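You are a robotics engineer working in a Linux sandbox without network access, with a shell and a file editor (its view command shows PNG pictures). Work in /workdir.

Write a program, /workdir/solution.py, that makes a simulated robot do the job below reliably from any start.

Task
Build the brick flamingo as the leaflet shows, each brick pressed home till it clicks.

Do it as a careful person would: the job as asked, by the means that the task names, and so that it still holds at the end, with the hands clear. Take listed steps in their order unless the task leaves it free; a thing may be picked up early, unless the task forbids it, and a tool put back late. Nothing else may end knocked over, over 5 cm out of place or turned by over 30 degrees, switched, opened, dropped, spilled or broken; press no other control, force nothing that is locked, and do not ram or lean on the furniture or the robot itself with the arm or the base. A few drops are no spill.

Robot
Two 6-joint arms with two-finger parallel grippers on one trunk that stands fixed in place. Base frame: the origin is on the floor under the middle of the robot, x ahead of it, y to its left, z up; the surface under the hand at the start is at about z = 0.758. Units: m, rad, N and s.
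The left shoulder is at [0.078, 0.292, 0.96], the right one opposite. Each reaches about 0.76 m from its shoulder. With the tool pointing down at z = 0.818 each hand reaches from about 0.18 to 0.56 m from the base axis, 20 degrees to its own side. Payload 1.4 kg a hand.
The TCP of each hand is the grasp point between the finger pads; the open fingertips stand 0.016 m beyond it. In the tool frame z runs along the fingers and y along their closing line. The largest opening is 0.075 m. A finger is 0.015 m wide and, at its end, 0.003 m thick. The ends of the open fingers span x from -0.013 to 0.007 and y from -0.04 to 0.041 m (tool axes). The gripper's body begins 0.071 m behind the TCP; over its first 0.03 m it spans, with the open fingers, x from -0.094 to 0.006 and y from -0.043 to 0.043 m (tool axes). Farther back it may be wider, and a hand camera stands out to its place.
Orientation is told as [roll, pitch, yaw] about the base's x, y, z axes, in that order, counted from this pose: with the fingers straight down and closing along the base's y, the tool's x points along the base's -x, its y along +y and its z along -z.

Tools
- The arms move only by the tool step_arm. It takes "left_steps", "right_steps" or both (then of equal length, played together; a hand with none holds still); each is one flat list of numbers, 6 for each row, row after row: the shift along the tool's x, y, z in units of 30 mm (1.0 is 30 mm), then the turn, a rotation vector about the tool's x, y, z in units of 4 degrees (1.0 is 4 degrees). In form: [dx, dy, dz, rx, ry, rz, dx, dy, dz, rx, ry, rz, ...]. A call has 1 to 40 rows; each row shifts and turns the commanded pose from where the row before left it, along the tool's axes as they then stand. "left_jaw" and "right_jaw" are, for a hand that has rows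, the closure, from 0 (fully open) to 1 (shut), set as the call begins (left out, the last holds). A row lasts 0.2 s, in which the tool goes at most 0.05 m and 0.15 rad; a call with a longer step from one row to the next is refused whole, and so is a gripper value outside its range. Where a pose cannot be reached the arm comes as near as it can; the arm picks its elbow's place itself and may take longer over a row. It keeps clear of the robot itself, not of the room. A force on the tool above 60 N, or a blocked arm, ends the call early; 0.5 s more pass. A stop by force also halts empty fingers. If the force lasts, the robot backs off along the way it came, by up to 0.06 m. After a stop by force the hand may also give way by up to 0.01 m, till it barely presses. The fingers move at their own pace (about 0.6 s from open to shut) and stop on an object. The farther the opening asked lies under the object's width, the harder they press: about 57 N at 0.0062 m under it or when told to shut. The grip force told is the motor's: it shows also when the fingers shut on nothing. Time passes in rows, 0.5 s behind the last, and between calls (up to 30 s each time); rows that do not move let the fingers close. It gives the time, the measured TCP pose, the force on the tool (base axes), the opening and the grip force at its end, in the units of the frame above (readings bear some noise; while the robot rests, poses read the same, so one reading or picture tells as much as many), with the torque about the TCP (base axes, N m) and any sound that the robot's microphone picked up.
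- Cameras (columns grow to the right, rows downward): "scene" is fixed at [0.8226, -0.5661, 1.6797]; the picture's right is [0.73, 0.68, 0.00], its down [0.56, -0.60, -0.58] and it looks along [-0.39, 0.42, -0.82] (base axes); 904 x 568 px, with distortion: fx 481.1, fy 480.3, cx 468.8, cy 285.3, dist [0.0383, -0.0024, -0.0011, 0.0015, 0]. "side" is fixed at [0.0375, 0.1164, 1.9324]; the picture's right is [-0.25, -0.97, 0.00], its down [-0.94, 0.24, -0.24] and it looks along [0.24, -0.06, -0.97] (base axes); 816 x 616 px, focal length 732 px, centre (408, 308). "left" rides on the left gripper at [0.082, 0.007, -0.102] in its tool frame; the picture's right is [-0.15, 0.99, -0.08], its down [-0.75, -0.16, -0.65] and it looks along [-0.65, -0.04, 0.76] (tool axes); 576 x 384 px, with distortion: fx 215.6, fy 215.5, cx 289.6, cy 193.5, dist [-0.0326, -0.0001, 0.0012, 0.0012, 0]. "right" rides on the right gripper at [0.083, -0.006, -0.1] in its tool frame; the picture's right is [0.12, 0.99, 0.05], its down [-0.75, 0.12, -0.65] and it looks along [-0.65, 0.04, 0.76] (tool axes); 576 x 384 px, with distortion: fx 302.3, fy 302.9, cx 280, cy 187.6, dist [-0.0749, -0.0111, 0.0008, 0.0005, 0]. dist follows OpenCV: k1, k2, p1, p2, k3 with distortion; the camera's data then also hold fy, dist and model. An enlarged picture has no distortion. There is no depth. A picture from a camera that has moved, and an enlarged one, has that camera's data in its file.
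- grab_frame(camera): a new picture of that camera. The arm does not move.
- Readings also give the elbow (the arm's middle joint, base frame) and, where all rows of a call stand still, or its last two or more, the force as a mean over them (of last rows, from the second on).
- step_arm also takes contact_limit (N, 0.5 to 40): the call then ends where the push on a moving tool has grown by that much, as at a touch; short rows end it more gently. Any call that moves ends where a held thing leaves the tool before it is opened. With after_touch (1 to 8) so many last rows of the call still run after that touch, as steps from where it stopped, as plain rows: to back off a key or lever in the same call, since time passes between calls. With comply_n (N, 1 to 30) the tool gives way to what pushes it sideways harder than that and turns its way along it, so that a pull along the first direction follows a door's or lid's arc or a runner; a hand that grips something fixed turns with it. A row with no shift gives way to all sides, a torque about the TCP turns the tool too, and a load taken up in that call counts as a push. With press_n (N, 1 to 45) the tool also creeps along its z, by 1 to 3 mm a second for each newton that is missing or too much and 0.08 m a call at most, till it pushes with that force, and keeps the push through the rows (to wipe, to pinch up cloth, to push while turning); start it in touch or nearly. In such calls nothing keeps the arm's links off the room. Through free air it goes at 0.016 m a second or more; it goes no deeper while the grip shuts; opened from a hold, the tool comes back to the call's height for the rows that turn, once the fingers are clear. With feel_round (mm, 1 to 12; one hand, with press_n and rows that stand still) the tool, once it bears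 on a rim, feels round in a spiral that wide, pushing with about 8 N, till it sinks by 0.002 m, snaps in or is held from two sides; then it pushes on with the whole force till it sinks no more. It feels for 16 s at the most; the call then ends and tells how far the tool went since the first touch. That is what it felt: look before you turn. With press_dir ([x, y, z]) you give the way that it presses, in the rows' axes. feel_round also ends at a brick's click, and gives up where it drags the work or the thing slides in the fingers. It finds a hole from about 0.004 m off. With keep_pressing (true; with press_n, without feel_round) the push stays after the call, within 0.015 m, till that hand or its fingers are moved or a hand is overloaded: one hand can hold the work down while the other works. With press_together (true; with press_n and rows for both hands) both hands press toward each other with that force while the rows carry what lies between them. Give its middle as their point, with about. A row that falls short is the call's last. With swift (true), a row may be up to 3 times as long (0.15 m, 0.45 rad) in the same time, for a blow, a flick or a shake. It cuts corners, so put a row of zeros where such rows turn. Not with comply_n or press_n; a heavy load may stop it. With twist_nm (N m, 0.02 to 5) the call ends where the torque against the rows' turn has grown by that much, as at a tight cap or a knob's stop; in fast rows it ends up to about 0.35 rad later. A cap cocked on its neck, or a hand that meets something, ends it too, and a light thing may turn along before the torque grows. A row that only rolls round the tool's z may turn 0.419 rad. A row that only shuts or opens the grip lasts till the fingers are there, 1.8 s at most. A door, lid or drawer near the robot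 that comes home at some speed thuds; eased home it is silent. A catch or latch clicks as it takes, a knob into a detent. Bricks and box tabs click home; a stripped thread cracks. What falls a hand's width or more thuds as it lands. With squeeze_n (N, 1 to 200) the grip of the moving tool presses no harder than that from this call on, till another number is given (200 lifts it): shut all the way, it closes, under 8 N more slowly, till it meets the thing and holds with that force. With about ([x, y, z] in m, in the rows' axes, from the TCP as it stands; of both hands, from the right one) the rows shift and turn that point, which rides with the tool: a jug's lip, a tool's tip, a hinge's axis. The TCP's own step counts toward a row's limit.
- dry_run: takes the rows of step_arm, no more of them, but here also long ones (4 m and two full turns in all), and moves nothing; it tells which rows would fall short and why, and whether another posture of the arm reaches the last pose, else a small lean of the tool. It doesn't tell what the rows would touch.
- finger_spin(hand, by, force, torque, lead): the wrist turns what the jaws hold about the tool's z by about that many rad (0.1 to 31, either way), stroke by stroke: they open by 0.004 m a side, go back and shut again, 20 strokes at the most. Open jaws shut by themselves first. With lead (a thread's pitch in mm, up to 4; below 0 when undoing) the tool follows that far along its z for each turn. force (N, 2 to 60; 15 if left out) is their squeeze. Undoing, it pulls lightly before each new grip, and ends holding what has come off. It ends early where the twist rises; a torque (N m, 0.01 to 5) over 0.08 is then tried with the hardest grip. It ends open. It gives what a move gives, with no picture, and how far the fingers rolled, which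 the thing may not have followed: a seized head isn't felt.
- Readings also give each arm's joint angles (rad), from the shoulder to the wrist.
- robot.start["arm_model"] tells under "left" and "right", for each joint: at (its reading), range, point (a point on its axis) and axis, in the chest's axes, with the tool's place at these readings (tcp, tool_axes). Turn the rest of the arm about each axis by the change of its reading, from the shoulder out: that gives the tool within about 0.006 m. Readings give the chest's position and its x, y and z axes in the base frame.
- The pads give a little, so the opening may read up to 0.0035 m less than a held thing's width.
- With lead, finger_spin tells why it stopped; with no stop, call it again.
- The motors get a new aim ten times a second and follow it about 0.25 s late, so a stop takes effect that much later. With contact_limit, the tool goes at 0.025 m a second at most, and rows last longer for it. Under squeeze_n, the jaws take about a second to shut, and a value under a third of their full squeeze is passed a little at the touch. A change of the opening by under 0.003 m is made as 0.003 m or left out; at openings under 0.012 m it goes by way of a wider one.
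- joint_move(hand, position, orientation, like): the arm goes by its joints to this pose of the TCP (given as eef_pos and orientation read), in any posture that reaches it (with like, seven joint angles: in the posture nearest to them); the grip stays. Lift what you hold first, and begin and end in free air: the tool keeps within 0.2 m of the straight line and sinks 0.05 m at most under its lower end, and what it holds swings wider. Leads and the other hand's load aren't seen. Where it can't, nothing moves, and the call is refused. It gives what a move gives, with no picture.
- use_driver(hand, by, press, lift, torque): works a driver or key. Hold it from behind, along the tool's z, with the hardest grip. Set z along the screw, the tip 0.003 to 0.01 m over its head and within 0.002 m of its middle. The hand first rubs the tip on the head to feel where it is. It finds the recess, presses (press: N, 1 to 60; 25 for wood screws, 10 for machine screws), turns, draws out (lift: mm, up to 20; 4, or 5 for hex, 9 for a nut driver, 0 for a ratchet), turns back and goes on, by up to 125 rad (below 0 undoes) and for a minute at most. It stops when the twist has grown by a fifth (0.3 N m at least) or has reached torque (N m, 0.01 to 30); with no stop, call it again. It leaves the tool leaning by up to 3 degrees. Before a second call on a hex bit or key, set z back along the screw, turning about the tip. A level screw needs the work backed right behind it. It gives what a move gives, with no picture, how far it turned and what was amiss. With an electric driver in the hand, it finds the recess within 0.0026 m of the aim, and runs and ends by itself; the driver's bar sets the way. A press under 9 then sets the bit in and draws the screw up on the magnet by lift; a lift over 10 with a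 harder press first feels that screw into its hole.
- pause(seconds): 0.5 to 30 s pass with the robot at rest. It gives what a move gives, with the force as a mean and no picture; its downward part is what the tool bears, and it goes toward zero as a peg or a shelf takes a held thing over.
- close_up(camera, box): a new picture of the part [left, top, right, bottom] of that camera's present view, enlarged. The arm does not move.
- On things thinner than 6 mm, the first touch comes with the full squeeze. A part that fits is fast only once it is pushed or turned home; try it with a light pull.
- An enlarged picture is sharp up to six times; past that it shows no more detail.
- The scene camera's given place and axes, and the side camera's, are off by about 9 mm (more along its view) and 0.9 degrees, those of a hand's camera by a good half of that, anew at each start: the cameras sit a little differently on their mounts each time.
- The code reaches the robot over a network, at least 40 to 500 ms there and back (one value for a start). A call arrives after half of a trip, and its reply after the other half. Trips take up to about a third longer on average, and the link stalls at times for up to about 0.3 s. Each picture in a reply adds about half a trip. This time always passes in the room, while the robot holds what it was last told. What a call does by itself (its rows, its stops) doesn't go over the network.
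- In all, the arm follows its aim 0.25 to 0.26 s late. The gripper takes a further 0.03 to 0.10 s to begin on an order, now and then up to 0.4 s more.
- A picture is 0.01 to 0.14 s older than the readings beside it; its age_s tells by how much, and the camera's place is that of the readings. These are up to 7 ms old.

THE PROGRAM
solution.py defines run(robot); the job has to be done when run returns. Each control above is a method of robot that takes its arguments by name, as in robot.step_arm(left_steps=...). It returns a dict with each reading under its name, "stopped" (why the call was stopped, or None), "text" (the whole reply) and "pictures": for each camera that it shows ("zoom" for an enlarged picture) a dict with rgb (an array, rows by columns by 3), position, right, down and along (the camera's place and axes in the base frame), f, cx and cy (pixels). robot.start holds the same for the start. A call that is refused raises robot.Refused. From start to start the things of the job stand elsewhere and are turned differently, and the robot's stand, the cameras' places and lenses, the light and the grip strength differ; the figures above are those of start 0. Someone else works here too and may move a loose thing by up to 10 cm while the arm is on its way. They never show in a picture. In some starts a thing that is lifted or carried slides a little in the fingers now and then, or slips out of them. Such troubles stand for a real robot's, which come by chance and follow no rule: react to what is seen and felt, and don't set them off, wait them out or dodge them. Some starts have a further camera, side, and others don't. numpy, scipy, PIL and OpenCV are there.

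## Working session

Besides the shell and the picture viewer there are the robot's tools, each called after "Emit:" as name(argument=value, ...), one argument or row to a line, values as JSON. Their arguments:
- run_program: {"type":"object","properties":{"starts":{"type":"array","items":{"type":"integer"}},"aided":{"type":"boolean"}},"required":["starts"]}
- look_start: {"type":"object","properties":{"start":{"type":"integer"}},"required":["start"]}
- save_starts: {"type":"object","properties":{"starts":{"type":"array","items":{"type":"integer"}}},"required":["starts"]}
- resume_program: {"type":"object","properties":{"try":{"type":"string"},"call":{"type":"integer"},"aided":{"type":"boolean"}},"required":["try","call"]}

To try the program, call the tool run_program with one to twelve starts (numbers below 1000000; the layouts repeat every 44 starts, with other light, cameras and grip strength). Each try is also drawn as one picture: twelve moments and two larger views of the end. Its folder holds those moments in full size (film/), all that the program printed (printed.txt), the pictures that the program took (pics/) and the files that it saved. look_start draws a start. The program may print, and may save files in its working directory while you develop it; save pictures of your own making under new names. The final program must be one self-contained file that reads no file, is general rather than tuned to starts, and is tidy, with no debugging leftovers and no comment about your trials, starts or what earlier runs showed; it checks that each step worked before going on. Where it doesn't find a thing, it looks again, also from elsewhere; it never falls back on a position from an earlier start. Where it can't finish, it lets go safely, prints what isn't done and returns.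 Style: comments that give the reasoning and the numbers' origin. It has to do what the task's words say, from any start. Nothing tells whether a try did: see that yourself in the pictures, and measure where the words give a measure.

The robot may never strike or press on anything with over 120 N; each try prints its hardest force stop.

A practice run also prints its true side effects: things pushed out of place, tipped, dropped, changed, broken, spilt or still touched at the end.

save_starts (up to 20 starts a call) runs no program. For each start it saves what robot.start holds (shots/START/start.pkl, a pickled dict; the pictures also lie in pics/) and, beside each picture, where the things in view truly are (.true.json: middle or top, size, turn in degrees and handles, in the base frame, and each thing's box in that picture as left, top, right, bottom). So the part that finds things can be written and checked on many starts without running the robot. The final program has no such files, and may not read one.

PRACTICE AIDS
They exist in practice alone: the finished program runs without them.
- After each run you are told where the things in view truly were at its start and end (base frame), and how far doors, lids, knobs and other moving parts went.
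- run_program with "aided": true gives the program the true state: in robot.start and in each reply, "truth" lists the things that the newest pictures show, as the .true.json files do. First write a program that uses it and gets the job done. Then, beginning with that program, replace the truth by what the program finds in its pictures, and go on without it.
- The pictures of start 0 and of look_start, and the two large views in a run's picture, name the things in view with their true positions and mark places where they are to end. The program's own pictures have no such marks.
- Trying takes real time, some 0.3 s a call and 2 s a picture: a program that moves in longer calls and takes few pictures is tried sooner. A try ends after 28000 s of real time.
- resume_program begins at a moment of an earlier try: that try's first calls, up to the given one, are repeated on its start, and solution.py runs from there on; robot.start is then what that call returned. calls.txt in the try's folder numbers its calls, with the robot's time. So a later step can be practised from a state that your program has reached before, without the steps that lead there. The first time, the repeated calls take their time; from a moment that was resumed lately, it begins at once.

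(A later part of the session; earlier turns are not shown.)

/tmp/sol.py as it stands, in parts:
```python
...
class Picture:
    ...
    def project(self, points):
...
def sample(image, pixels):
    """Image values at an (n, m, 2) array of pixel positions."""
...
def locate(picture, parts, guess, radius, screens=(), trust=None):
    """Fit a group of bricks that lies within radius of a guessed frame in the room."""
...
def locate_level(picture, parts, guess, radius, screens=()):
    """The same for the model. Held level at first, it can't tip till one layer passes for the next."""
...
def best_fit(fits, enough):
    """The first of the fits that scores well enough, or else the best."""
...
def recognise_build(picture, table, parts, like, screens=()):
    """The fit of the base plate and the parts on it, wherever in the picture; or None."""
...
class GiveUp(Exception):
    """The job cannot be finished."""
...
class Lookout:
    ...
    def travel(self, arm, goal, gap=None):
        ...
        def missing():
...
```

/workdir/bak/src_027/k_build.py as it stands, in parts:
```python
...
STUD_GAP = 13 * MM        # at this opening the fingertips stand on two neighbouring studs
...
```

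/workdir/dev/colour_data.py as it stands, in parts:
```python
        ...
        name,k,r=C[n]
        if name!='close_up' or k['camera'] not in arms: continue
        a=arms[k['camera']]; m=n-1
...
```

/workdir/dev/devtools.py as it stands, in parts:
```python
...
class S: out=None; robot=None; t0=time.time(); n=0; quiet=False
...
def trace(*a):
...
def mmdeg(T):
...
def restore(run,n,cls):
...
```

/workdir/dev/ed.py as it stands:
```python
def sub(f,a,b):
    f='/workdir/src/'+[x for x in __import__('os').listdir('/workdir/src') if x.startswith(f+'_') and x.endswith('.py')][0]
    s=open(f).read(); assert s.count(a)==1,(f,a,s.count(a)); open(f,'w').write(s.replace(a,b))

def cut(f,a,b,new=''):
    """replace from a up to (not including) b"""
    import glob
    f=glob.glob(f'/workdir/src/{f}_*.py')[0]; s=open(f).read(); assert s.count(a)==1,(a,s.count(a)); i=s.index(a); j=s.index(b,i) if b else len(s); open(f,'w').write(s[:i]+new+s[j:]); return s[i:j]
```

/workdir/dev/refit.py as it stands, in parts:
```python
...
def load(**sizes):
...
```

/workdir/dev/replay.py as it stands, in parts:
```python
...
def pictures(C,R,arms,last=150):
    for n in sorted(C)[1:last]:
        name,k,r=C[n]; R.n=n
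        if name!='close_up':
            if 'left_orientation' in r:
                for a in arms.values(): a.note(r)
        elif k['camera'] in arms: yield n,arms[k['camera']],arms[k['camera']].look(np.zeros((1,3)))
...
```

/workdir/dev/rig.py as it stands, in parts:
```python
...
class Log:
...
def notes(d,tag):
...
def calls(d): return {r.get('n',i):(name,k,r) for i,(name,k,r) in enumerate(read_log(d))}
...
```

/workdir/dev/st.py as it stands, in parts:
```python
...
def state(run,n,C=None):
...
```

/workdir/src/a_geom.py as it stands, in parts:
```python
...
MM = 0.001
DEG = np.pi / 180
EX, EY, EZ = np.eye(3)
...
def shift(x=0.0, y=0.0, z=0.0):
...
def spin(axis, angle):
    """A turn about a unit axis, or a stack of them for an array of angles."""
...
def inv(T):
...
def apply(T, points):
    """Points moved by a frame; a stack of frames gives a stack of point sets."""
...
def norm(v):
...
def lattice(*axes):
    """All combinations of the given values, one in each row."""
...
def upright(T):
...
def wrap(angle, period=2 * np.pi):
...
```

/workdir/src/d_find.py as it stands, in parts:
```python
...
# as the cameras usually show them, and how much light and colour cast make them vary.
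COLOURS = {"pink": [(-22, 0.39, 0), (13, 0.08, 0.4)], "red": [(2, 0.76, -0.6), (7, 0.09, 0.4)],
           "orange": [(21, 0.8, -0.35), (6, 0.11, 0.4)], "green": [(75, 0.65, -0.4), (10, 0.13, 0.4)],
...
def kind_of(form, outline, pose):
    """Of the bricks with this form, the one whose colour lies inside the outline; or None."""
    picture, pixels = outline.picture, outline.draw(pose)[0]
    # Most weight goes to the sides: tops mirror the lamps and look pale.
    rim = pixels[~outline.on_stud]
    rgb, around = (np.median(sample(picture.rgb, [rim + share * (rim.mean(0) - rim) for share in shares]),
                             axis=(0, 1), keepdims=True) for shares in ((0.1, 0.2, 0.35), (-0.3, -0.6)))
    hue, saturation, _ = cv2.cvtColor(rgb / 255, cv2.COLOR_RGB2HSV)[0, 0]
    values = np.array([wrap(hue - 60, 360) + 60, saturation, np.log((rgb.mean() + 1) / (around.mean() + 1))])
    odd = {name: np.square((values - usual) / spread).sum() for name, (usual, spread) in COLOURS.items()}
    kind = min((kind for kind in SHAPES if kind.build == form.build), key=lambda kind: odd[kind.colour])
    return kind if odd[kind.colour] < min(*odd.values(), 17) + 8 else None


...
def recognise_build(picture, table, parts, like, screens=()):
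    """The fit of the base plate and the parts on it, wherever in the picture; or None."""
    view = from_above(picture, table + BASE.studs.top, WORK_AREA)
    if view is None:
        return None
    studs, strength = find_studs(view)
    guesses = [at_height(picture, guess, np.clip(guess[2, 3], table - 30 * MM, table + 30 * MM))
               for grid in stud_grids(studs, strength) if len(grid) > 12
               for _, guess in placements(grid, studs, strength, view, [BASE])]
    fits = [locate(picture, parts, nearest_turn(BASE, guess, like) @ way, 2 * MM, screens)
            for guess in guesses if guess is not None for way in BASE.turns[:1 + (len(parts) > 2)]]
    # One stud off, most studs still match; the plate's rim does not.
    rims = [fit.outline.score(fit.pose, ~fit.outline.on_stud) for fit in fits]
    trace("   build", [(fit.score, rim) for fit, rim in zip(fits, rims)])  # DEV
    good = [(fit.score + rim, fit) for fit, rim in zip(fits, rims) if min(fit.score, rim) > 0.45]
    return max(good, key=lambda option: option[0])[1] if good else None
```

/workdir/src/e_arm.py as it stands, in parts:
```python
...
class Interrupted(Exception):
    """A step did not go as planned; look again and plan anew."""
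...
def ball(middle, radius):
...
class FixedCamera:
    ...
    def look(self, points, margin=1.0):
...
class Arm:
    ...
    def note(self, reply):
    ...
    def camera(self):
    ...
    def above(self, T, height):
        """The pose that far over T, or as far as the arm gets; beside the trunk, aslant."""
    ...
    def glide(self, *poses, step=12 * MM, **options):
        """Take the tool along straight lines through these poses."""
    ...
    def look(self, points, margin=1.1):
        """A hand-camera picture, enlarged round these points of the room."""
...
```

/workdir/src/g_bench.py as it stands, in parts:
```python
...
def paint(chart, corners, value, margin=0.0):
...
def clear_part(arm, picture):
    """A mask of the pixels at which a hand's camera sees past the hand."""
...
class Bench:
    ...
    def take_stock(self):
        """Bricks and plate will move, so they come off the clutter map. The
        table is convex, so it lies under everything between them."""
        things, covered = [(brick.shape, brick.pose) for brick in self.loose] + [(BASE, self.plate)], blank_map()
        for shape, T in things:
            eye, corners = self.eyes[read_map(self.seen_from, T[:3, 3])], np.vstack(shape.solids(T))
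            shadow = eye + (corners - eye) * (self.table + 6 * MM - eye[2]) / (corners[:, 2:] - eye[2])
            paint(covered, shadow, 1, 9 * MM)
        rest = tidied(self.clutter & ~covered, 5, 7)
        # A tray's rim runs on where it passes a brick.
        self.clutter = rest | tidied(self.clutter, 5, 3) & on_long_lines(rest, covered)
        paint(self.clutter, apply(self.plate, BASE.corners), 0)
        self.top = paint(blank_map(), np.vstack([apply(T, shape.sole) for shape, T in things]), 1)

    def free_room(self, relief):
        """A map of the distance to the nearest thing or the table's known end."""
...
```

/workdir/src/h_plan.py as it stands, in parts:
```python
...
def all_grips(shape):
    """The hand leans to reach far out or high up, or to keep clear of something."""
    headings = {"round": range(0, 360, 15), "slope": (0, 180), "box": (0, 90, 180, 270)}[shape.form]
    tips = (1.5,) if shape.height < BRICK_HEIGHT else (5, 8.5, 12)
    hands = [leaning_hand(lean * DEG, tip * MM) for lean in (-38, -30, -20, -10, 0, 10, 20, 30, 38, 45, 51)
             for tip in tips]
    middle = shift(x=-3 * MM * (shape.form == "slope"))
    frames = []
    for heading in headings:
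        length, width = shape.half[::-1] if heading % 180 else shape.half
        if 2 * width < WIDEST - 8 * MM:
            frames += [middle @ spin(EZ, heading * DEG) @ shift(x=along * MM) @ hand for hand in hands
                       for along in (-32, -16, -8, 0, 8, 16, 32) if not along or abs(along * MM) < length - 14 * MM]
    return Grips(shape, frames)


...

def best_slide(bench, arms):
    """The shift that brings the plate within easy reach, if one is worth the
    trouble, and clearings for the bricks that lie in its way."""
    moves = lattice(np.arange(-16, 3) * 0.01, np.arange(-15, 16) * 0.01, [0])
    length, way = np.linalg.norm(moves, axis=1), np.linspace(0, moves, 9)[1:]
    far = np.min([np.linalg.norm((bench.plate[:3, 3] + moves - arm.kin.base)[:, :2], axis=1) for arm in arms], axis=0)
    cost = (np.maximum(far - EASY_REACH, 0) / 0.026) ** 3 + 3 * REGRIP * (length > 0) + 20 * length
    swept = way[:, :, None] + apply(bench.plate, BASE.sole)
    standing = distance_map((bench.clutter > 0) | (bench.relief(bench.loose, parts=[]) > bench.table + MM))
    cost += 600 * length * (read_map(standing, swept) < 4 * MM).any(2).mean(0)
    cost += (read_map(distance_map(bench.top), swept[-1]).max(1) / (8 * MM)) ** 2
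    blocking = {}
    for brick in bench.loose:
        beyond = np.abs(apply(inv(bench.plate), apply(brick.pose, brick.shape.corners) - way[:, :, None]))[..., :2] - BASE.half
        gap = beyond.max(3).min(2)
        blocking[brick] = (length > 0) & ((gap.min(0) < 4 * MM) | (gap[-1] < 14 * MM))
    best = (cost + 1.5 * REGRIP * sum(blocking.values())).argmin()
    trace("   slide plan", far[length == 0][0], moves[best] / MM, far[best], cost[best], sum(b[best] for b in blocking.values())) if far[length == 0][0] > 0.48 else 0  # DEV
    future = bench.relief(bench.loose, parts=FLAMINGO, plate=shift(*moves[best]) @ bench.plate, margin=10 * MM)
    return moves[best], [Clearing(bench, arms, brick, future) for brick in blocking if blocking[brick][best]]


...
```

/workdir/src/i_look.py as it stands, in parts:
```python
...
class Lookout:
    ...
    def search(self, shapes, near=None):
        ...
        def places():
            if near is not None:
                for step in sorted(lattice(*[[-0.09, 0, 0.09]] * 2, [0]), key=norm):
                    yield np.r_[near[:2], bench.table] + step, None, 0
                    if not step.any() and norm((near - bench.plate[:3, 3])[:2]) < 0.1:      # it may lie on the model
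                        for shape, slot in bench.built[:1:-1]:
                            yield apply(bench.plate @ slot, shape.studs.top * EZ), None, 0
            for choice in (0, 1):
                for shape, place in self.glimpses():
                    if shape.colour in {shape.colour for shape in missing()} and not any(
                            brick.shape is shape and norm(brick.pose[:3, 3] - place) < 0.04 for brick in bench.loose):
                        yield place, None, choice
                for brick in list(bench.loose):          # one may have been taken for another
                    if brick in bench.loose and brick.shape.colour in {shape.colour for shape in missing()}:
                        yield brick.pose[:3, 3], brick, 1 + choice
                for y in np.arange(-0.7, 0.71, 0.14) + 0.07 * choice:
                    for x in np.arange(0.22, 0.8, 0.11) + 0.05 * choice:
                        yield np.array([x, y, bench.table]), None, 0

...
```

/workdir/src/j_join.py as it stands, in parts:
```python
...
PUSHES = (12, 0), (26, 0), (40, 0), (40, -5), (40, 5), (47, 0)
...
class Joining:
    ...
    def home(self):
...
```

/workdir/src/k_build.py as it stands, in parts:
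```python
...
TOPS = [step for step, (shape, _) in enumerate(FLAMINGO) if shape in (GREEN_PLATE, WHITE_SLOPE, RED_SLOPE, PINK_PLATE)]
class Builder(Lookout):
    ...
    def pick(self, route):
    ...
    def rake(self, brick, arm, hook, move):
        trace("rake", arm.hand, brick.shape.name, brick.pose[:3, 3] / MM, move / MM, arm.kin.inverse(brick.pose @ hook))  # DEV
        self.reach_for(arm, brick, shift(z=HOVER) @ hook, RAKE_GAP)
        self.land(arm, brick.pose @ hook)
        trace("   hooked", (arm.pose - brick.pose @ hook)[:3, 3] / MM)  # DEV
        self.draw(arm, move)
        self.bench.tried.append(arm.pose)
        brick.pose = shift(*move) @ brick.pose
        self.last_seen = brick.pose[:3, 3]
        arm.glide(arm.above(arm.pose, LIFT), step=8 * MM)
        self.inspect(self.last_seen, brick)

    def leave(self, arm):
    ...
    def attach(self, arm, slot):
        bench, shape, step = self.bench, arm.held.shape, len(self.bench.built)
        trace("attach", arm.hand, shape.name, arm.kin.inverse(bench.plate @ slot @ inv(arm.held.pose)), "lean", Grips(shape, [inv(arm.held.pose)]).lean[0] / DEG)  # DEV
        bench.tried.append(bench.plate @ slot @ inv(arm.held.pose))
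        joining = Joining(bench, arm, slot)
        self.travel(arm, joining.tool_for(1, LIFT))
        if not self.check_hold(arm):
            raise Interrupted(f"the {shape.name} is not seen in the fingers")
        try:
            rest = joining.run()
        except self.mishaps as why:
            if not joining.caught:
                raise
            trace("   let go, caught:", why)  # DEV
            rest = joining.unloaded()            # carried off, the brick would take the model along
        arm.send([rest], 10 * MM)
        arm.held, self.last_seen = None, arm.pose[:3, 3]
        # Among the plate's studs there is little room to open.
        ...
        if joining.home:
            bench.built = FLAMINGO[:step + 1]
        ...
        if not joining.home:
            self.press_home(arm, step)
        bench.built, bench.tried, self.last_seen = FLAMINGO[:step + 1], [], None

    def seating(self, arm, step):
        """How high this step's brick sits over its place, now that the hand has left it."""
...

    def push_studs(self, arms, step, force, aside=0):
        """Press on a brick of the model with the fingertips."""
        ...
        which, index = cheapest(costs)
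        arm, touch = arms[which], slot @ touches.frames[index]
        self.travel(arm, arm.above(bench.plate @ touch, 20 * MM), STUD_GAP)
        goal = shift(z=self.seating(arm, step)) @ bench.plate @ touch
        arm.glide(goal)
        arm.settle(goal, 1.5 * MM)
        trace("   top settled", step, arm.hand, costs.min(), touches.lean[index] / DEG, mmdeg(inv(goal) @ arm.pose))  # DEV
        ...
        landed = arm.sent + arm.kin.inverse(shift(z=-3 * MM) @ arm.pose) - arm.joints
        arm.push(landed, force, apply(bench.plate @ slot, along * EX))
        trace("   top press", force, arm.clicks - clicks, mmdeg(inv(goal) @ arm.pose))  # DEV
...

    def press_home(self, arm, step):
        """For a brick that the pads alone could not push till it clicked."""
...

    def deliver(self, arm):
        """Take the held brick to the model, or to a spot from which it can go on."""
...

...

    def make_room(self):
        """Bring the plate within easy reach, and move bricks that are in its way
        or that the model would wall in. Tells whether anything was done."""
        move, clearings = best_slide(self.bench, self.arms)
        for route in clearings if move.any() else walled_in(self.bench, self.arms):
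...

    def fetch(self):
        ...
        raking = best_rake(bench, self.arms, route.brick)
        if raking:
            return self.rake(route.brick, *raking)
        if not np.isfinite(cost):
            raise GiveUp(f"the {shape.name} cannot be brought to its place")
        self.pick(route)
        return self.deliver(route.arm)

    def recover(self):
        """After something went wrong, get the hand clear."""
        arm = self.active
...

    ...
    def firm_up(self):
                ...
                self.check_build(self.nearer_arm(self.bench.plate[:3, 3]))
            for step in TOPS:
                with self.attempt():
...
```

```bash
cd /workdir && cat > /tmp/col.py <<'EOF'
import sys,pickle; sys.path.insert(0,'/workdir/dev')
from st import *
D=pickle.load(open('/tmp/colours.pkl','rb'))
def feat(rgb,around):
    h,s,_=cv2.cvtColor(np.float32(rgb)[None,None]/255,cv2.COLOR_RGB2HSV)[0,0]
    return [wrap(h-60,360)+60,s,np.log((rgb.mean()+1)/(around.mean()+1))]
def dark(x,q): b=x.sum(1); return np.median(x[b<=np.quantile(b,q)],0)
M={'all':lambda d:np.median(d['inner'],0),'dark.5':lambda d:dark(d['inner'],.5),'dark.3':lambda d:dark(d['inner'],.3),'studs':lambda d:np.median(d['studs'],0),'both':lambda d:np.median(np.vstack([d['inner'][::3],d['studs']]),0)}
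for k,f in M.items():
    print(k)
    for c in COLOURS:
        F=np.array([feat(f(d),np.median(d['outer'],0)) for d in D if d['name'].startswith(c)])
        if len(F): print('  ',c.ljust(7),str(len(F)).ljust(4),*[np.percentile(F[:,i],[0,2,50,98,100]).round(2 if i else 0) for i in range(3)])
EOF
python3 /tmp/col.py
```

```text
all
   pink    352  [-68. -46. -23.  -1.   2.] [0.14 0.29 0.42 0.49 0.51] [-0.46 -0.19  0.07  0.42  0.66]
   red     56   [-18. -12.   3.  12.  15.] [0.57 0.59 0.77 0.97 0.99] [-0.95 -0.7  -0.42 -0.03  0.  ]
   orange  227  [ 8. 14. 23. 32. 34.] [0.5  0.67 0.86 0.99 0.99] [-0.64 -0.48 -0.28  0.05  0.81]
   green   72   [68. 68. 75. 86. 87.] [0.56 0.56 0.74 0.82 0.85] [-0.65 -0.56 -0.37 -0.17 -0.14]
   white   118  [-116. -113.   25.  228.  234.] [0.   0.01 0.07 0.2  0.23] [-0.09 -0.01  0.27  0.59  1.21]
   black   52   [-120. -116.   19.  239.  240.] [0.02 0.03 0.11 0.4  0.41] [-1.54 -1.52 -1.02 -0.28  0.27]
dark.5
   pink    352  [-52. -41. -19.   2.  13.] [0.21 0.3  0.42 0.5  0.55] [-0.62 -0.4  -0.07  0.23  0.51]
   red     56   [-11. -11.   3.  12.  16.] [0.71 0.71 0.8  0.98 0.99] [-1.06 -0.93 -0.54 -0.32 -0.29]
   orange  227  [ 9. 13. 23. 32. 34.] [0.49 0.69 0.87 0.99 1.  ] [-0.93 -0.71 -0.4  -0.08  0.63]
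   green   72   [67. 67. 74. 86. 87.] [0.56 0.59 0.74 0.83 0.87] [-0.93 -0.91 -0.49 -0.27 -0.22]
   white   118  [-115. -108.   27.  157.  206.] [0.01 0.02 0.1  0.24 0.32] [-0.38 -0.24  0.15  0.5   0.87]
   black   52   [-118. -117.   27.  237.  237.] [0.02 0.02 0.11 0.41 0.43] [-1.79 -1.66 -1.33 -0.91 -0.81]
dark.3
   pink    352  [-42. -39. -18.   4.  15.] [0.26 0.31 0.43 0.53 0.56] [-0.7  -0.5  -0.14  0.16  0.46]
   red     56   [-11. -11.   2.  12.  16.] [0.68 0.71 0.84 0.98 0.99] [-1.14 -1.03 -0.62 -0.45 -0.43]
   orange  227  [12. 13. 23. 31. 35.] [0.51 0.68 0.88 0.99 1.  ] [-1.04 -0.83 -0.47 -0.15  0.57]
   green   72   [66. 66. 74. 86. 87.] [0.57 0.58 0.76 0.85 0.87] [-1.03 -1.01 -0.57 -0.36 -0.34]
   white   118  [-113. -104.   27.  147.  166.] [0.02 0.03 0.11 0.26 0.31] [-0.43 -0.35  0.06  0.42  0.77]
   black   52   [-118. -117.   17.  237.  238.] [0.03 0.03 0.1  0.43 0.47] [-1.94 -1.82 -1.43 -1.05 -0.94]
studs
   pink    352  [-52. -45. -24.  -4.  -2.] [0.16 0.3  0.41 0.5  0.52] [-0.4  -0.21  0.08  0.39  0.7 ]
   red     56   [-11. -10.   0.  10.  13.] [0.71 0.75 0.83 0.96 0.98] [-1.09 -0.99 -0.59 -0.34 -0.25]
   orange  227  [ 7. 14. 23. 30. 31.] [0.5  0.67 0.85 0.97 0.98] [-0.67 -0.5  -0.26  0.08  0.91]
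   green   72   [68. 69. 76. 86. 87.] [0.56 0.57 0.73 0.82 0.83] [-0.61 -0.56 -0.4  -0.21 -0.18]
   white   118  [-119. -117.   26.  234.  240.] [0.   0.01 0.07 0.2  0.21] [-0.27 -0.05  0.27  0.5   1.09]
   black   52   [-120. -120.   10.  239.  240.] [0.02 0.02 0.09 0.31 0.32] [-1.91 -1.89 -1.47 -1.15 -0.88]
both
   pink    352  [-55. -44. -24.  -3.  -1.] [0.15 0.3  0.41 0.49 0.51] [-0.43 -0.19  0.08  0.4   0.68]
   red     56   [-12. -11.   2.  11.  15.] [0.66 0.67 0.78 0.96 0.99] [-0.96 -0.79 -0.46 -0.18 -0.09]
   orange  227  [ 8. 14. 23. 31. 33.] [0.5  0.66 0.85 0.98 0.99] [-0.58 -0.48 -0.27  0.05  0.88]
   green   72   [68. 69. 75. 86. 86.] [0.57 0.57 0.73 0.82 0.84] [-0.63 -0.55 -0.38 -0.19 -0.17]
   white   118  [-117. -115.   26.  226.  239.] [0.   0.01 0.07 0.2  0.24] [-0.14 -0.    0.29  0.56  1.14]
   black   52   [-117. -117.   19.  234.  238.] [0.03 0.03 0.1  0.28 0.39] [-1.56 -1.52 -1.19 -0.52 -0.43]
```

```bash
cd /workdir && cat > /tmp/e4.py <<'EOF'
import sys; sys.path.insert(0,'/workdir/dev')
from ed import *
cut('d','COLOURS = {','FORMS =','''COLOURS = {"pink": [(-19, 0.4, -0.12), (13, 0.08, 0.4)], "red": [(2, 0.79, -0.68), (7, 0.09, 0.4)],
           "orange": [(22, 0.82, -0.45), (6, 0.12, 0.4)], "green": [(75, 0.68, -0.5), (10, 0.13, 0.4)],
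           "blue": [(208, 0.45, -0.2), (12, 0.1, 0.4)], "white": [(30, 0.11, 0.08), (90, 0.08, 0.3)],
           "black": [(30, 0.16, -1.45), (90, 0.13, 0.35)]}
''')
cut('d','    # Most weight goes to the sides','    values = np.array([wrap','''    rim = pixels[~outline.on_stud]
    inside, around = (sample(picture.rgb, [rim + share * (rim.mean(0) - rim) for share in shares])
                      for shares in ((0.1, 0.2, 0.35), (-0.3, -0.6)))
    # A face that mirrors a lamp looks pale, so only the darker half counts.
    rgb, around = np.median(inside[inside.sum(2) <= np.median(inside.sum(2))], 0), np.median(around, (0, 1))
    hue, saturation, _ = cv2.cvtColor(rgb[None, None] / 255, cv2.COLOR_RGB2HSV)[0, 0]
''')
sub('d','''            for guess in guesses if guess is not None for way in BASE.turns[:1 + (len(parts) > 2)]]
''','''            for guess in guesses if guess is not None for way in BASE.turns[:1 + (len(parts) > 2)]]
    fits.append(locate(picture, parts, like, 10 * MM, screens))
''')
sub('d','min(fit.score, rim) > 0.45]','min(fit.score, rim) > 0.62]')
sub('i','''                    if brick in bench.loose and brick.shape.colour in {shape.colour for shape in missing()}:
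''','''                    if brick in bench.loose and any(brick.shape.colour == shape.colour or brick.shape.build == shape.build
                                                    for shape in missing()):
''')
sub('h','''    tips = (1.5,) if shape.height < BRICK_HEIGHT else (5, 8.5, 12)
''','''    # Any lower, a fingertip would jam between the green plate and the next studs.
    tips = {GREEN_PLATE: (3,), PINK_PLATE: (1.5,)}.get(shape, (5, 8.5, 12))
''')
sub('g','''        paint(self.clutter, apply(self.plate, BASE.corners), 0)
''','''        paint(self.clutter, apply(self.plate, BASE.corners), 0)
        _, labels, boxes, _ = cv2.connectedComponentsWithStats(self.clutter)
        self.clutter[(boxes[:, 2:4].max(1) * CELL < 18 * MM)[labels]] = 0       # dabs of paint
''')
sub('h','''def best_slide(bench, arms):
''','''def best_slide(bench, arms, urgency):
''')
sub('h','cost = (np.maximum(far - EASY_REACH, 0) / 0.026) ** 3','cost = urgency * (np.maximum(far - EASY_REACH, 0) / 0.026) ** 3')
sub('k','def make_room(self):','def make_room(self, urgency=1):')
sub('k','best_slide(self.bench, self.arms)','best_slide(self.bench, self.arms, urgency)')
cut('k','        if raking:\n','    def recover','''        if raking:
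            self.rake(route.brick, *raking)
        elif np.isfinite(cost):
            self.pick(route)
            self.deliver(route.arm)
        elif not any(self.make_room(urgency) for urgency in (2, 5, 20, 100)):
            raise GiveUp(f"the {shape.name} cannot be brought to its place")

''')
sub('k','''        self.travel(arm, arm.above(bench.plate @ touch, 20 * MM), STUD_GAP)
        goal = shift(z=self.seating(arm, step)) @ bench.plate @ touch
        arm.glide(goal)
''','''        self.travel(arm, arm.above(place @ touch, 20 * MM), STUD_GAP)
        # A brick that sits askew is found by itself; one that the tower hides, by the tower.
        picture = arm.look(ball(place[:3, 3], 48 * MM), 1.0)
        groups = [(shape, np.eye(4))], [(part, inv(slot) @ T) for part, T in bench.built]
        fit = best_fit((locate_level(picture, parts, place, radius) for radius in (5 * MM, 12 * MM) for parts in groups), 0.65)
        trace("   top seen", fit.score, len(set(fit.outline.part)), mmdeg(inv(place) @ picture.camera @ fit.pose))  # DEV
        if fit.score > 0.5:
            place = upright(picture.camera @ fit.pose)
        goal = place @ touch
        arm.glide(goal)
''')
sub('k','arm, touch = arms[which], slot @ touches.frames[index]','arm, touch, place = arms[which], touches.frames[index], bench.plate @ slot')
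sub('k','apply(bench.plate @ slot, along * EX))','apply(place, along * EX))')
cut('k','    def press_home(self, arm, step):','    def deliver','''    def press_home(self, arm, step, clicks):
        """For a brick that had to be let go before it was seen and heard to go home."""
        for force, aside in PUSHES[1:]:
            if self.seating(arm, step) < STUD_HEIGHT / 2 and arm.clicks > clicks:
                return
            self.push_studs([arm], step, force, aside)
        if self.seating(arm, step) > MM:
            raise Interrupted(f"the {FLAMINGO[step][0].name} would not go home")

''')
sub('k','self.press_home(arm, step)','self.press_home(arm, step, joining.clicks)')
sub('k','for step in TOPS:','for step in TOPS[::-1]:')
EOF
python3 /tmp/e4.py; cat >> /tmp/col.py <<'EOF'
import collections
cnt=collections.Counter()
for d in D:
    v=np.array(feat(dark(d['inner'],.5),np.median(d['outer'],0))); form=[s for s in SHAPES if s.name==d['name']][0]
    odd = {name: np.square((v - usual) / spread).sum() for name, (usual, spread) in COLOURS.items()}
    kind = min((kind for kind in SHAPES if kind.build == form.build), key=lambda kind: odd[kind.colour])
    got=kind if odd[kind.colour] < min(*odd.values(), 17) + 8 else None
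    if got is not form: print(d['run'],d['n'],form.name,got and got.name,v)
EOF
python3 /tmp/col.py | tail -n +36
cat > solution.py <<'EOF'
import os; os.environ['OMP_NUM_THREADS']=os.environ['OPENBLAS_NUM_THREADS']='1'
import sys; sys.path.insert(0,'/workdir/dev')
from rig import Log
import devtools, cv2
from k_build import *
def run(robot):
    robot=devtools.S.robot=Log(robot); robot.n=163
    j=devtools.restore('028_start70',163,Builder); arm=j.active; b=j.bench
    def see():
        pic=arm.look(apply(b.plate,BASE.corners),1.0); f=recognise_build(pic,b.table,b.built,b.plate)
        g=locate_level(pic,b.built,b.plate,13*MM)
        print('plate',f and mmdeg(inv(b.plate)@pic.camera@f.pose),round(g.score,2),mmdeg(inv(b.plate)@pic.camera@g.pose))
        return f
    see()
    high=arm.pose; low=shift(z=-29*MM)@high; tip=shift(0,0,16*MM)
    for k in range(3):
        arm.glide(low,*[shift(z=i*0.7*MM)@low@tip@spin(EY,(-1)**i*12*DEG)@inv(tip) for i in range(10)],high,step=12*MM)
        f=see()
        if f and (arm.camera@f.pose)[2,3]<b.table+4*MM: break
EOF
```

```text
028_start52 82 orange round brick pink round brick [15.25  0.49 -0.39]
028_start52 133 orange round brick pink round brick [13.37  0.52 -0.1 ]
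028_start70 93 pink round brick None [-51.65   0.21   0.06]
```

Emit:
resume_program(
  try="028_start70",
  call=163,
)

```text
start 70: the program ran to its end; ended at 326 s after 6 calls; force stops 0; side effects: none; picture: runs/029_start70/film.png
truly, at the start (base frame, m): light blue base plate middle [0.401, 0.078, 0.773], turned -96.0 degrees; light green two-by-two building plate middle [0.331, -0.205, 0.778], turned -26.0 degrees; orange round brick middle [0.43, 0.213, 0.784], turned 69.0 degrees; orange round brick middle [0.255, 0.144, 0.779], turned -145.0 degrees; orange round brick middle [0.303, -0.065, 0.779], turned -160.0 degrees; orange round brick middle [0.226, -0.324, 0.779], turned -106.0 degrees; pink two-by-six brick middle [0.502, 0.073, 0.779], turned -92.0 degrees; pink two-by-four brick middle [0.236, -0.233, 0.779], turned -128.0 degrees; white two-by-two sloped brick middle [0.303, 0.069, 0.779], turned -171.0 degrees; pink round brick middle [0.283, 0.467, 0.779], turned -49.0 degrees; red two-by-two sloped brick middle [0.384, -0.076, 0.779], turned 141.0 degrees; pink round brick middle [0.247, -0.09, 0.779], turned 166.0 degrees; pink two-by-three brick middle [0.495, -0.064, 0.779], turned -86.0 degrees; white one-by-two brick middle [0.255, 0.001, 0.779], turned -105.0 degrees; black two-by-two sloped brick middle [0.493, 0.364, 0.784], turned 141.0 degrees; pink two-by-two building plate middle [0.401, 0.302, 0.778], turned -106.0 degrees
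truly, at the end (base frame, m): light blue base plate middle [0.384, 0.064, 0.773], turned -90.0 degrees; light green two-by-two building plate middle [0.415, 0.0, 0.779], turned 0.0 degrees; orange round brick middle [0.43, 0.213, 0.784], turned 69.0 degrees; orange round brick middle [0.255, 0.144, 0.779], turned -145.0 degrees; orange round brick middle [0.303, -0.065, 0.779], turned -160.0 degrees; orange round brick middle [0.226, -0.324, 0.779], turned -106.0 degrees; pink two-by-six brick middle [0.502, 0.073, 0.779], turned -92.0 degrees; pink two-by-four brick middle [0.236, -0.233, 0.779], turned -128.0 degrees; white two-by-two sloped brick middle [0.303, 0.069, 0.779], turned -171.0 degrees; pink round brick middle [0.283, 0.467, 0.779], turned -49.0 degrees; red two-by-two sloped brick middle [0.384, -0.076, 0.779], turned 141.0 degrees; pink round brick middle [0.247, -0.09, 0.779], turned 166.0 degrees; pink two-by-three brick middle [0.495, -0.064, 0.779], turned -86.0 degrees; white one-by-two brick middle [0.255, 0.001, 0.779], turned -105.0 degrees; black two-by-two sloped brick middle [0.493, 0.364, 0.784], turned 141.0 degrees; pink two-by-two building plate middle [0.401, 0.302, 0.778], turned -106.0 degrees
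plate [ 0.48  2.57 25.58 -0.14  4.71 -0.7 ] 0.21 [ 1.6   1.38 -0.16 -0.26 -0.37 -0.51]
plate [-16.65  17.95   0.04   0.44   0.08   5.78] 0.08 [ 6.78  5.47 -9.03  0.69 -0.55 -0.42]
```

```bash
cd /workdir && grep "^#82 \|^#133 " runs/028_start52/out.txt | cut -c1-120; python3 dev/pics.py /tmp/a.png 028_start52:82 028_start52:133 028_start70:93
```

```text
#82    new orange round brick [369 -235 754] -109 0
#133    again orange round brick 0.809 True [1.00 2.12 -0.78] 0.392 ((green 2x2 plate 138) (orange round brick 111) (ora
#133    new orange round brick [412 -312 753] -160 18.6
#133 search done, missing ()
#133 facing [0.48 0.97 2.36 1.04 2.55 4.58 2.46 4.16 3.90 4.31 3.96 inf inf inf inf]
#133 facing [4.75 1.81 0.64 2.13 0.78 2.68 4.63 2.99 1.41 4.24 1.43 3.41 3.97 3.04 3.71]
#133 -- state, built 0 t 219 cpu 32.5
#133    slide plan 0.541 [-30 80 0.00] 0.483 13.8 2
#133 clearing
#133 pick left white slope [486 208 752] lean [0.00] twist 0 pad [-3.00 0.00 13] [-0.25 1.02 -0.43 -0.59 0.00 -0.37]
```

View /tmp/a.png

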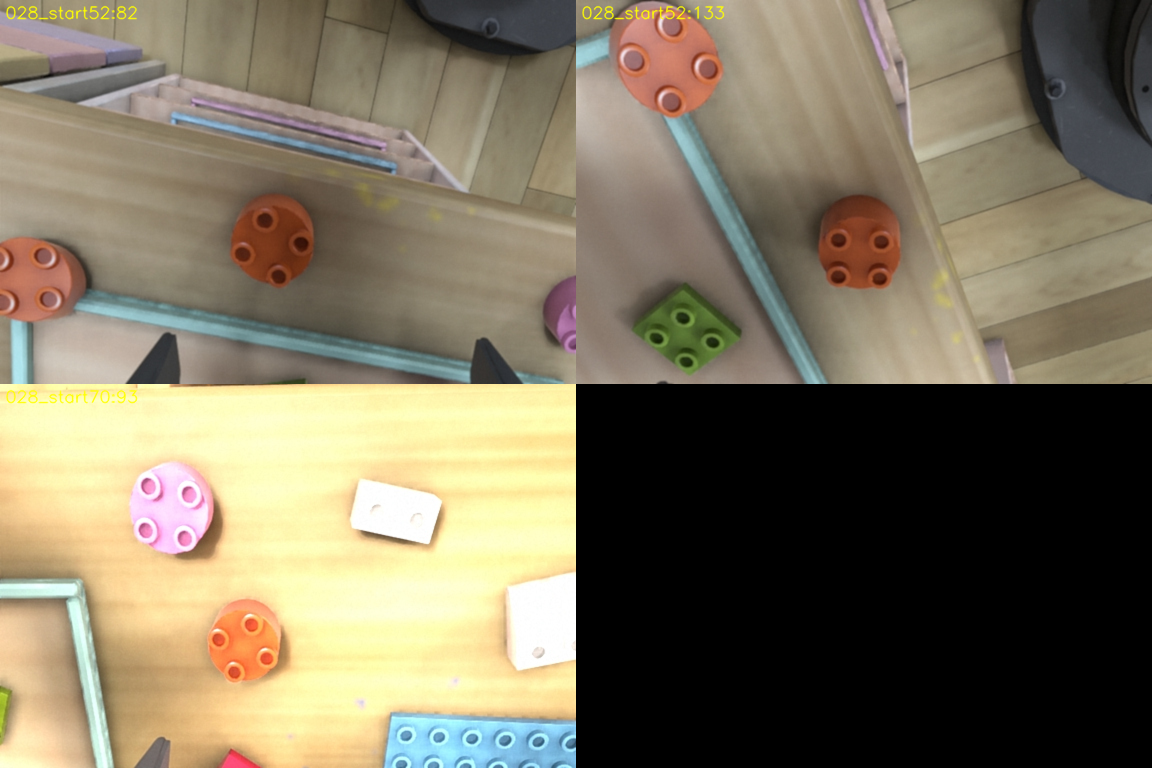

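```bash
cd /workdir && cat > /tmp/e5.py <<'EOF'
import sys; sys.path.insert(0,'/workdir/dev')
from ed import *
sub('d','(7, 0.09, 0.4)','(7, 0.12, 0.4)')
sub('d','(6, 0.12, 0.4)','(6, 0.16, 0.4)')
sub('k','''        arm.glide(arm.above(arm.pose, LIFT), step=8 * MM)
        if not joining.home:
''','''        self.lift_off(arm)
        if not joining.home:
''')
sub('k','''    def seating(self''','''    def lift_off(self, arm):
        """Leave the model, and see that it stays behind. A fingertip that is jammed
        between studs takes it along; rocking the hand works the tip free."""
        bench, low, tip = self.bench, arm.pose, shift(z=16 * MM)
        for strokes in (0, 10, 10, 20):
            rocking = [shift(z=0.7 * MM * (k % 10)) @ low @ tip @ spin(EY, (-1) ** k * 12 * DEG) @ inv(tip) for k in range(strokes)]
            arm.glide(*rocking, arm.above(low, LIFT), step=8 * MM)
            fit = recognise_build(arm.look(apply(bench.plate, BASE.corners)), bench.table, bench.built, bench.plate)
            trace("   left", fit and mmdeg(inv(bench.plate) @ arm.camera @ fit.pose))  # DEV
            if not fit or (arm.camera @ fit.pose - bench.plate)[2, 3] < LIFT / 3:
                return
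        raise GiveUp("the model sticks to the fingers")

    def seating(self''')
EOF
python3 /tmp/e5.py; python3 /tmp/col.py | tail -n +36; cat > /tmp/leaf.py <<'EOF'
import sys,glob; sys.path.insert(0,'/workdir/dev')
from st import *
ims=[]
for d in sorted(glob.glob('/workdir/runs/028*')):
    run=d.split('/')[-1]; C=calls(run); ns=[k['n'] for k in notes(run,'state')]; j=state(run,ns[1],C); arms={a.hand:a for a in j.arms}
    l=[x for x in open(d+'/out.txt') if 'leaflet' in x][0].replace('[',' ').replace(']',' ').split()
    stand=shift(float(l[2])*MM,float(l[3])*MM,j.bench.table)@spin(EZ,float(l[4])*DEG)@spin(EY,-65*DEG)
    P=apply(stand,lattice(np.linspace(.297,0,300),np.linspace(.21,-.21,424),[0])).reshape(300,424,3)
    best=np.zeros((300,424)); out=np.zeros((300,424,3))
    for n in range(1,min(ns[1],300)):
        name,k,r=C[n]
        if name!='close_up':
            if 'left_orientation' in r:
                for a in j.arms: a.note(r)
        elif k['camera'] in arms:
            a=arms[k['camera']]; a.robot.n=n; pic=a.look(np.zeros((1,3))); A=np.float32(apply(inv(pic.camera),P)); px=np.float32(pic.project(A))
            if a.held or pic.inside(px[::20,::20].reshape(-1,2)).mean()<.1: continue
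            q=pic.f/np.linalg.norm(A,axis=2)**2*abs((inv(stand)@pic.camera)[2,3])*(sample(clear_part(a,pic),px)>0)*(A[...,2]>0)
            m=q>best; best[m]=q[m]; out[m]=sample(pic.rgb,px)[m]
    ims.append(out[...,::-1])
cv2.imwrite('/tmp/a.png',np.vstack([np.hstack(ims[i:i+4]) for i in (0,4,8)]))
EOF
python3 /tmp/leaf.py
```

```text
028_start70 93 pink round brick None [-51.65   0.21   0.06][ WARN:0@13.871] global loadsave.cpp:1063 imwrite_ Unsupported depth image for selected encoder is fallbacked to CV_8U.
```

View /tmp/a.png

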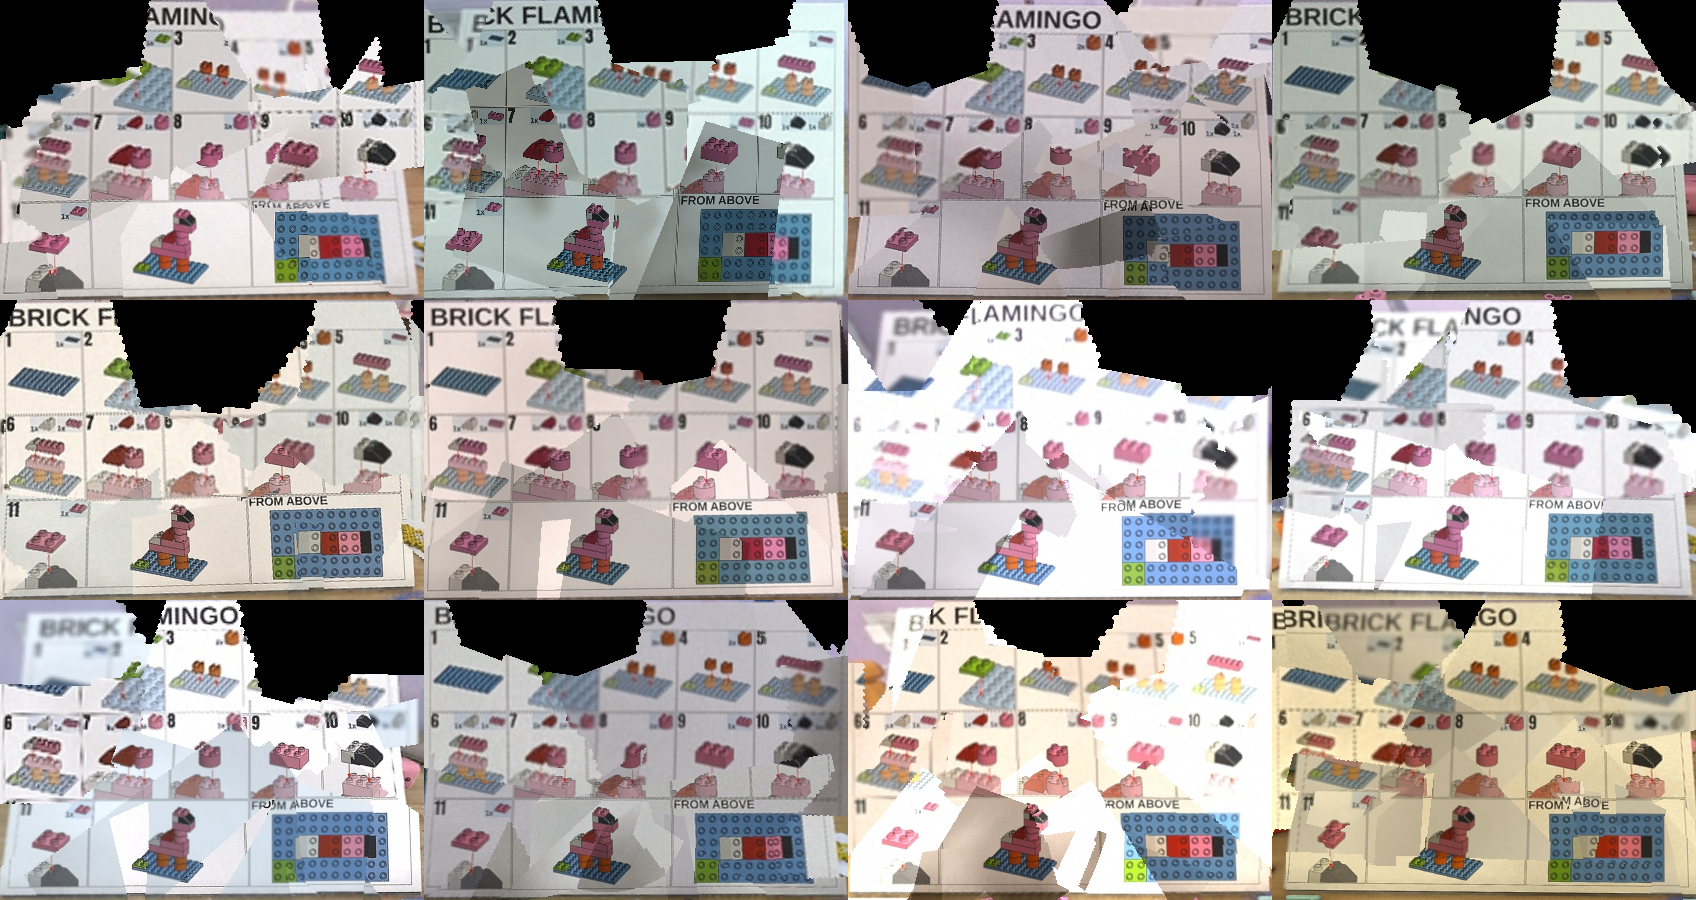

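```bash
cd /workdir && dev/use.sh && cat solution.py && wc -l src/*.py && cat dev/build.py && cat src/header.txt
```

```text
import os; os.environ['OMP_NUM_THREADS']=os.environ['OPENBLAS_NUM_THREADS']='1'
import sys; sys.path.insert(0,'/workdir/dev')
from rig import Log
import devtools, cv2, k_build as M
cv2.setNumThreads(1)
def run(robot):
    robot=devtools.S.robot=Log(robot)
    M.run(robot)
   185 src/a_geom.py
   223 src/b_shapes.py
   198 src/c_fit.py
   220 src/d_find.py
   240 src/e_arm.py
    40 src/f_calib.py
   181 src/g_bench.py
   383 src/h_plan.py
   216 src/i_look.py
   186 src/j_join.py
   416 src/k_build.py
  2488 total
"""src/*.py -> solution.py (or the given file), without the lines marked DEV"""
import glob,re,sys
out=open('/workdir/src/header.txt').read()
for f in sorted(glob.glob('/workdir/src/[a-z]_*.py')):
    lines=[l for l in open(f).read().split('\n') if not l.rstrip().endswith('# DEV') and not re.match(r'from [a-z]_\w+ import \*',l)]
    out+='\n'.join(lines).strip('\n')+'\n\n\n'
out=out.rstrip('\n')+'\n'
open(sys.argv[1] if len(sys.argv)>1 else '/workdir/solution.py','w').write(out)
print(len(out.split('\n')),'lines; longest',max(map(len,out.split('\n'))))
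"""Builds the brick flamingo."""
```

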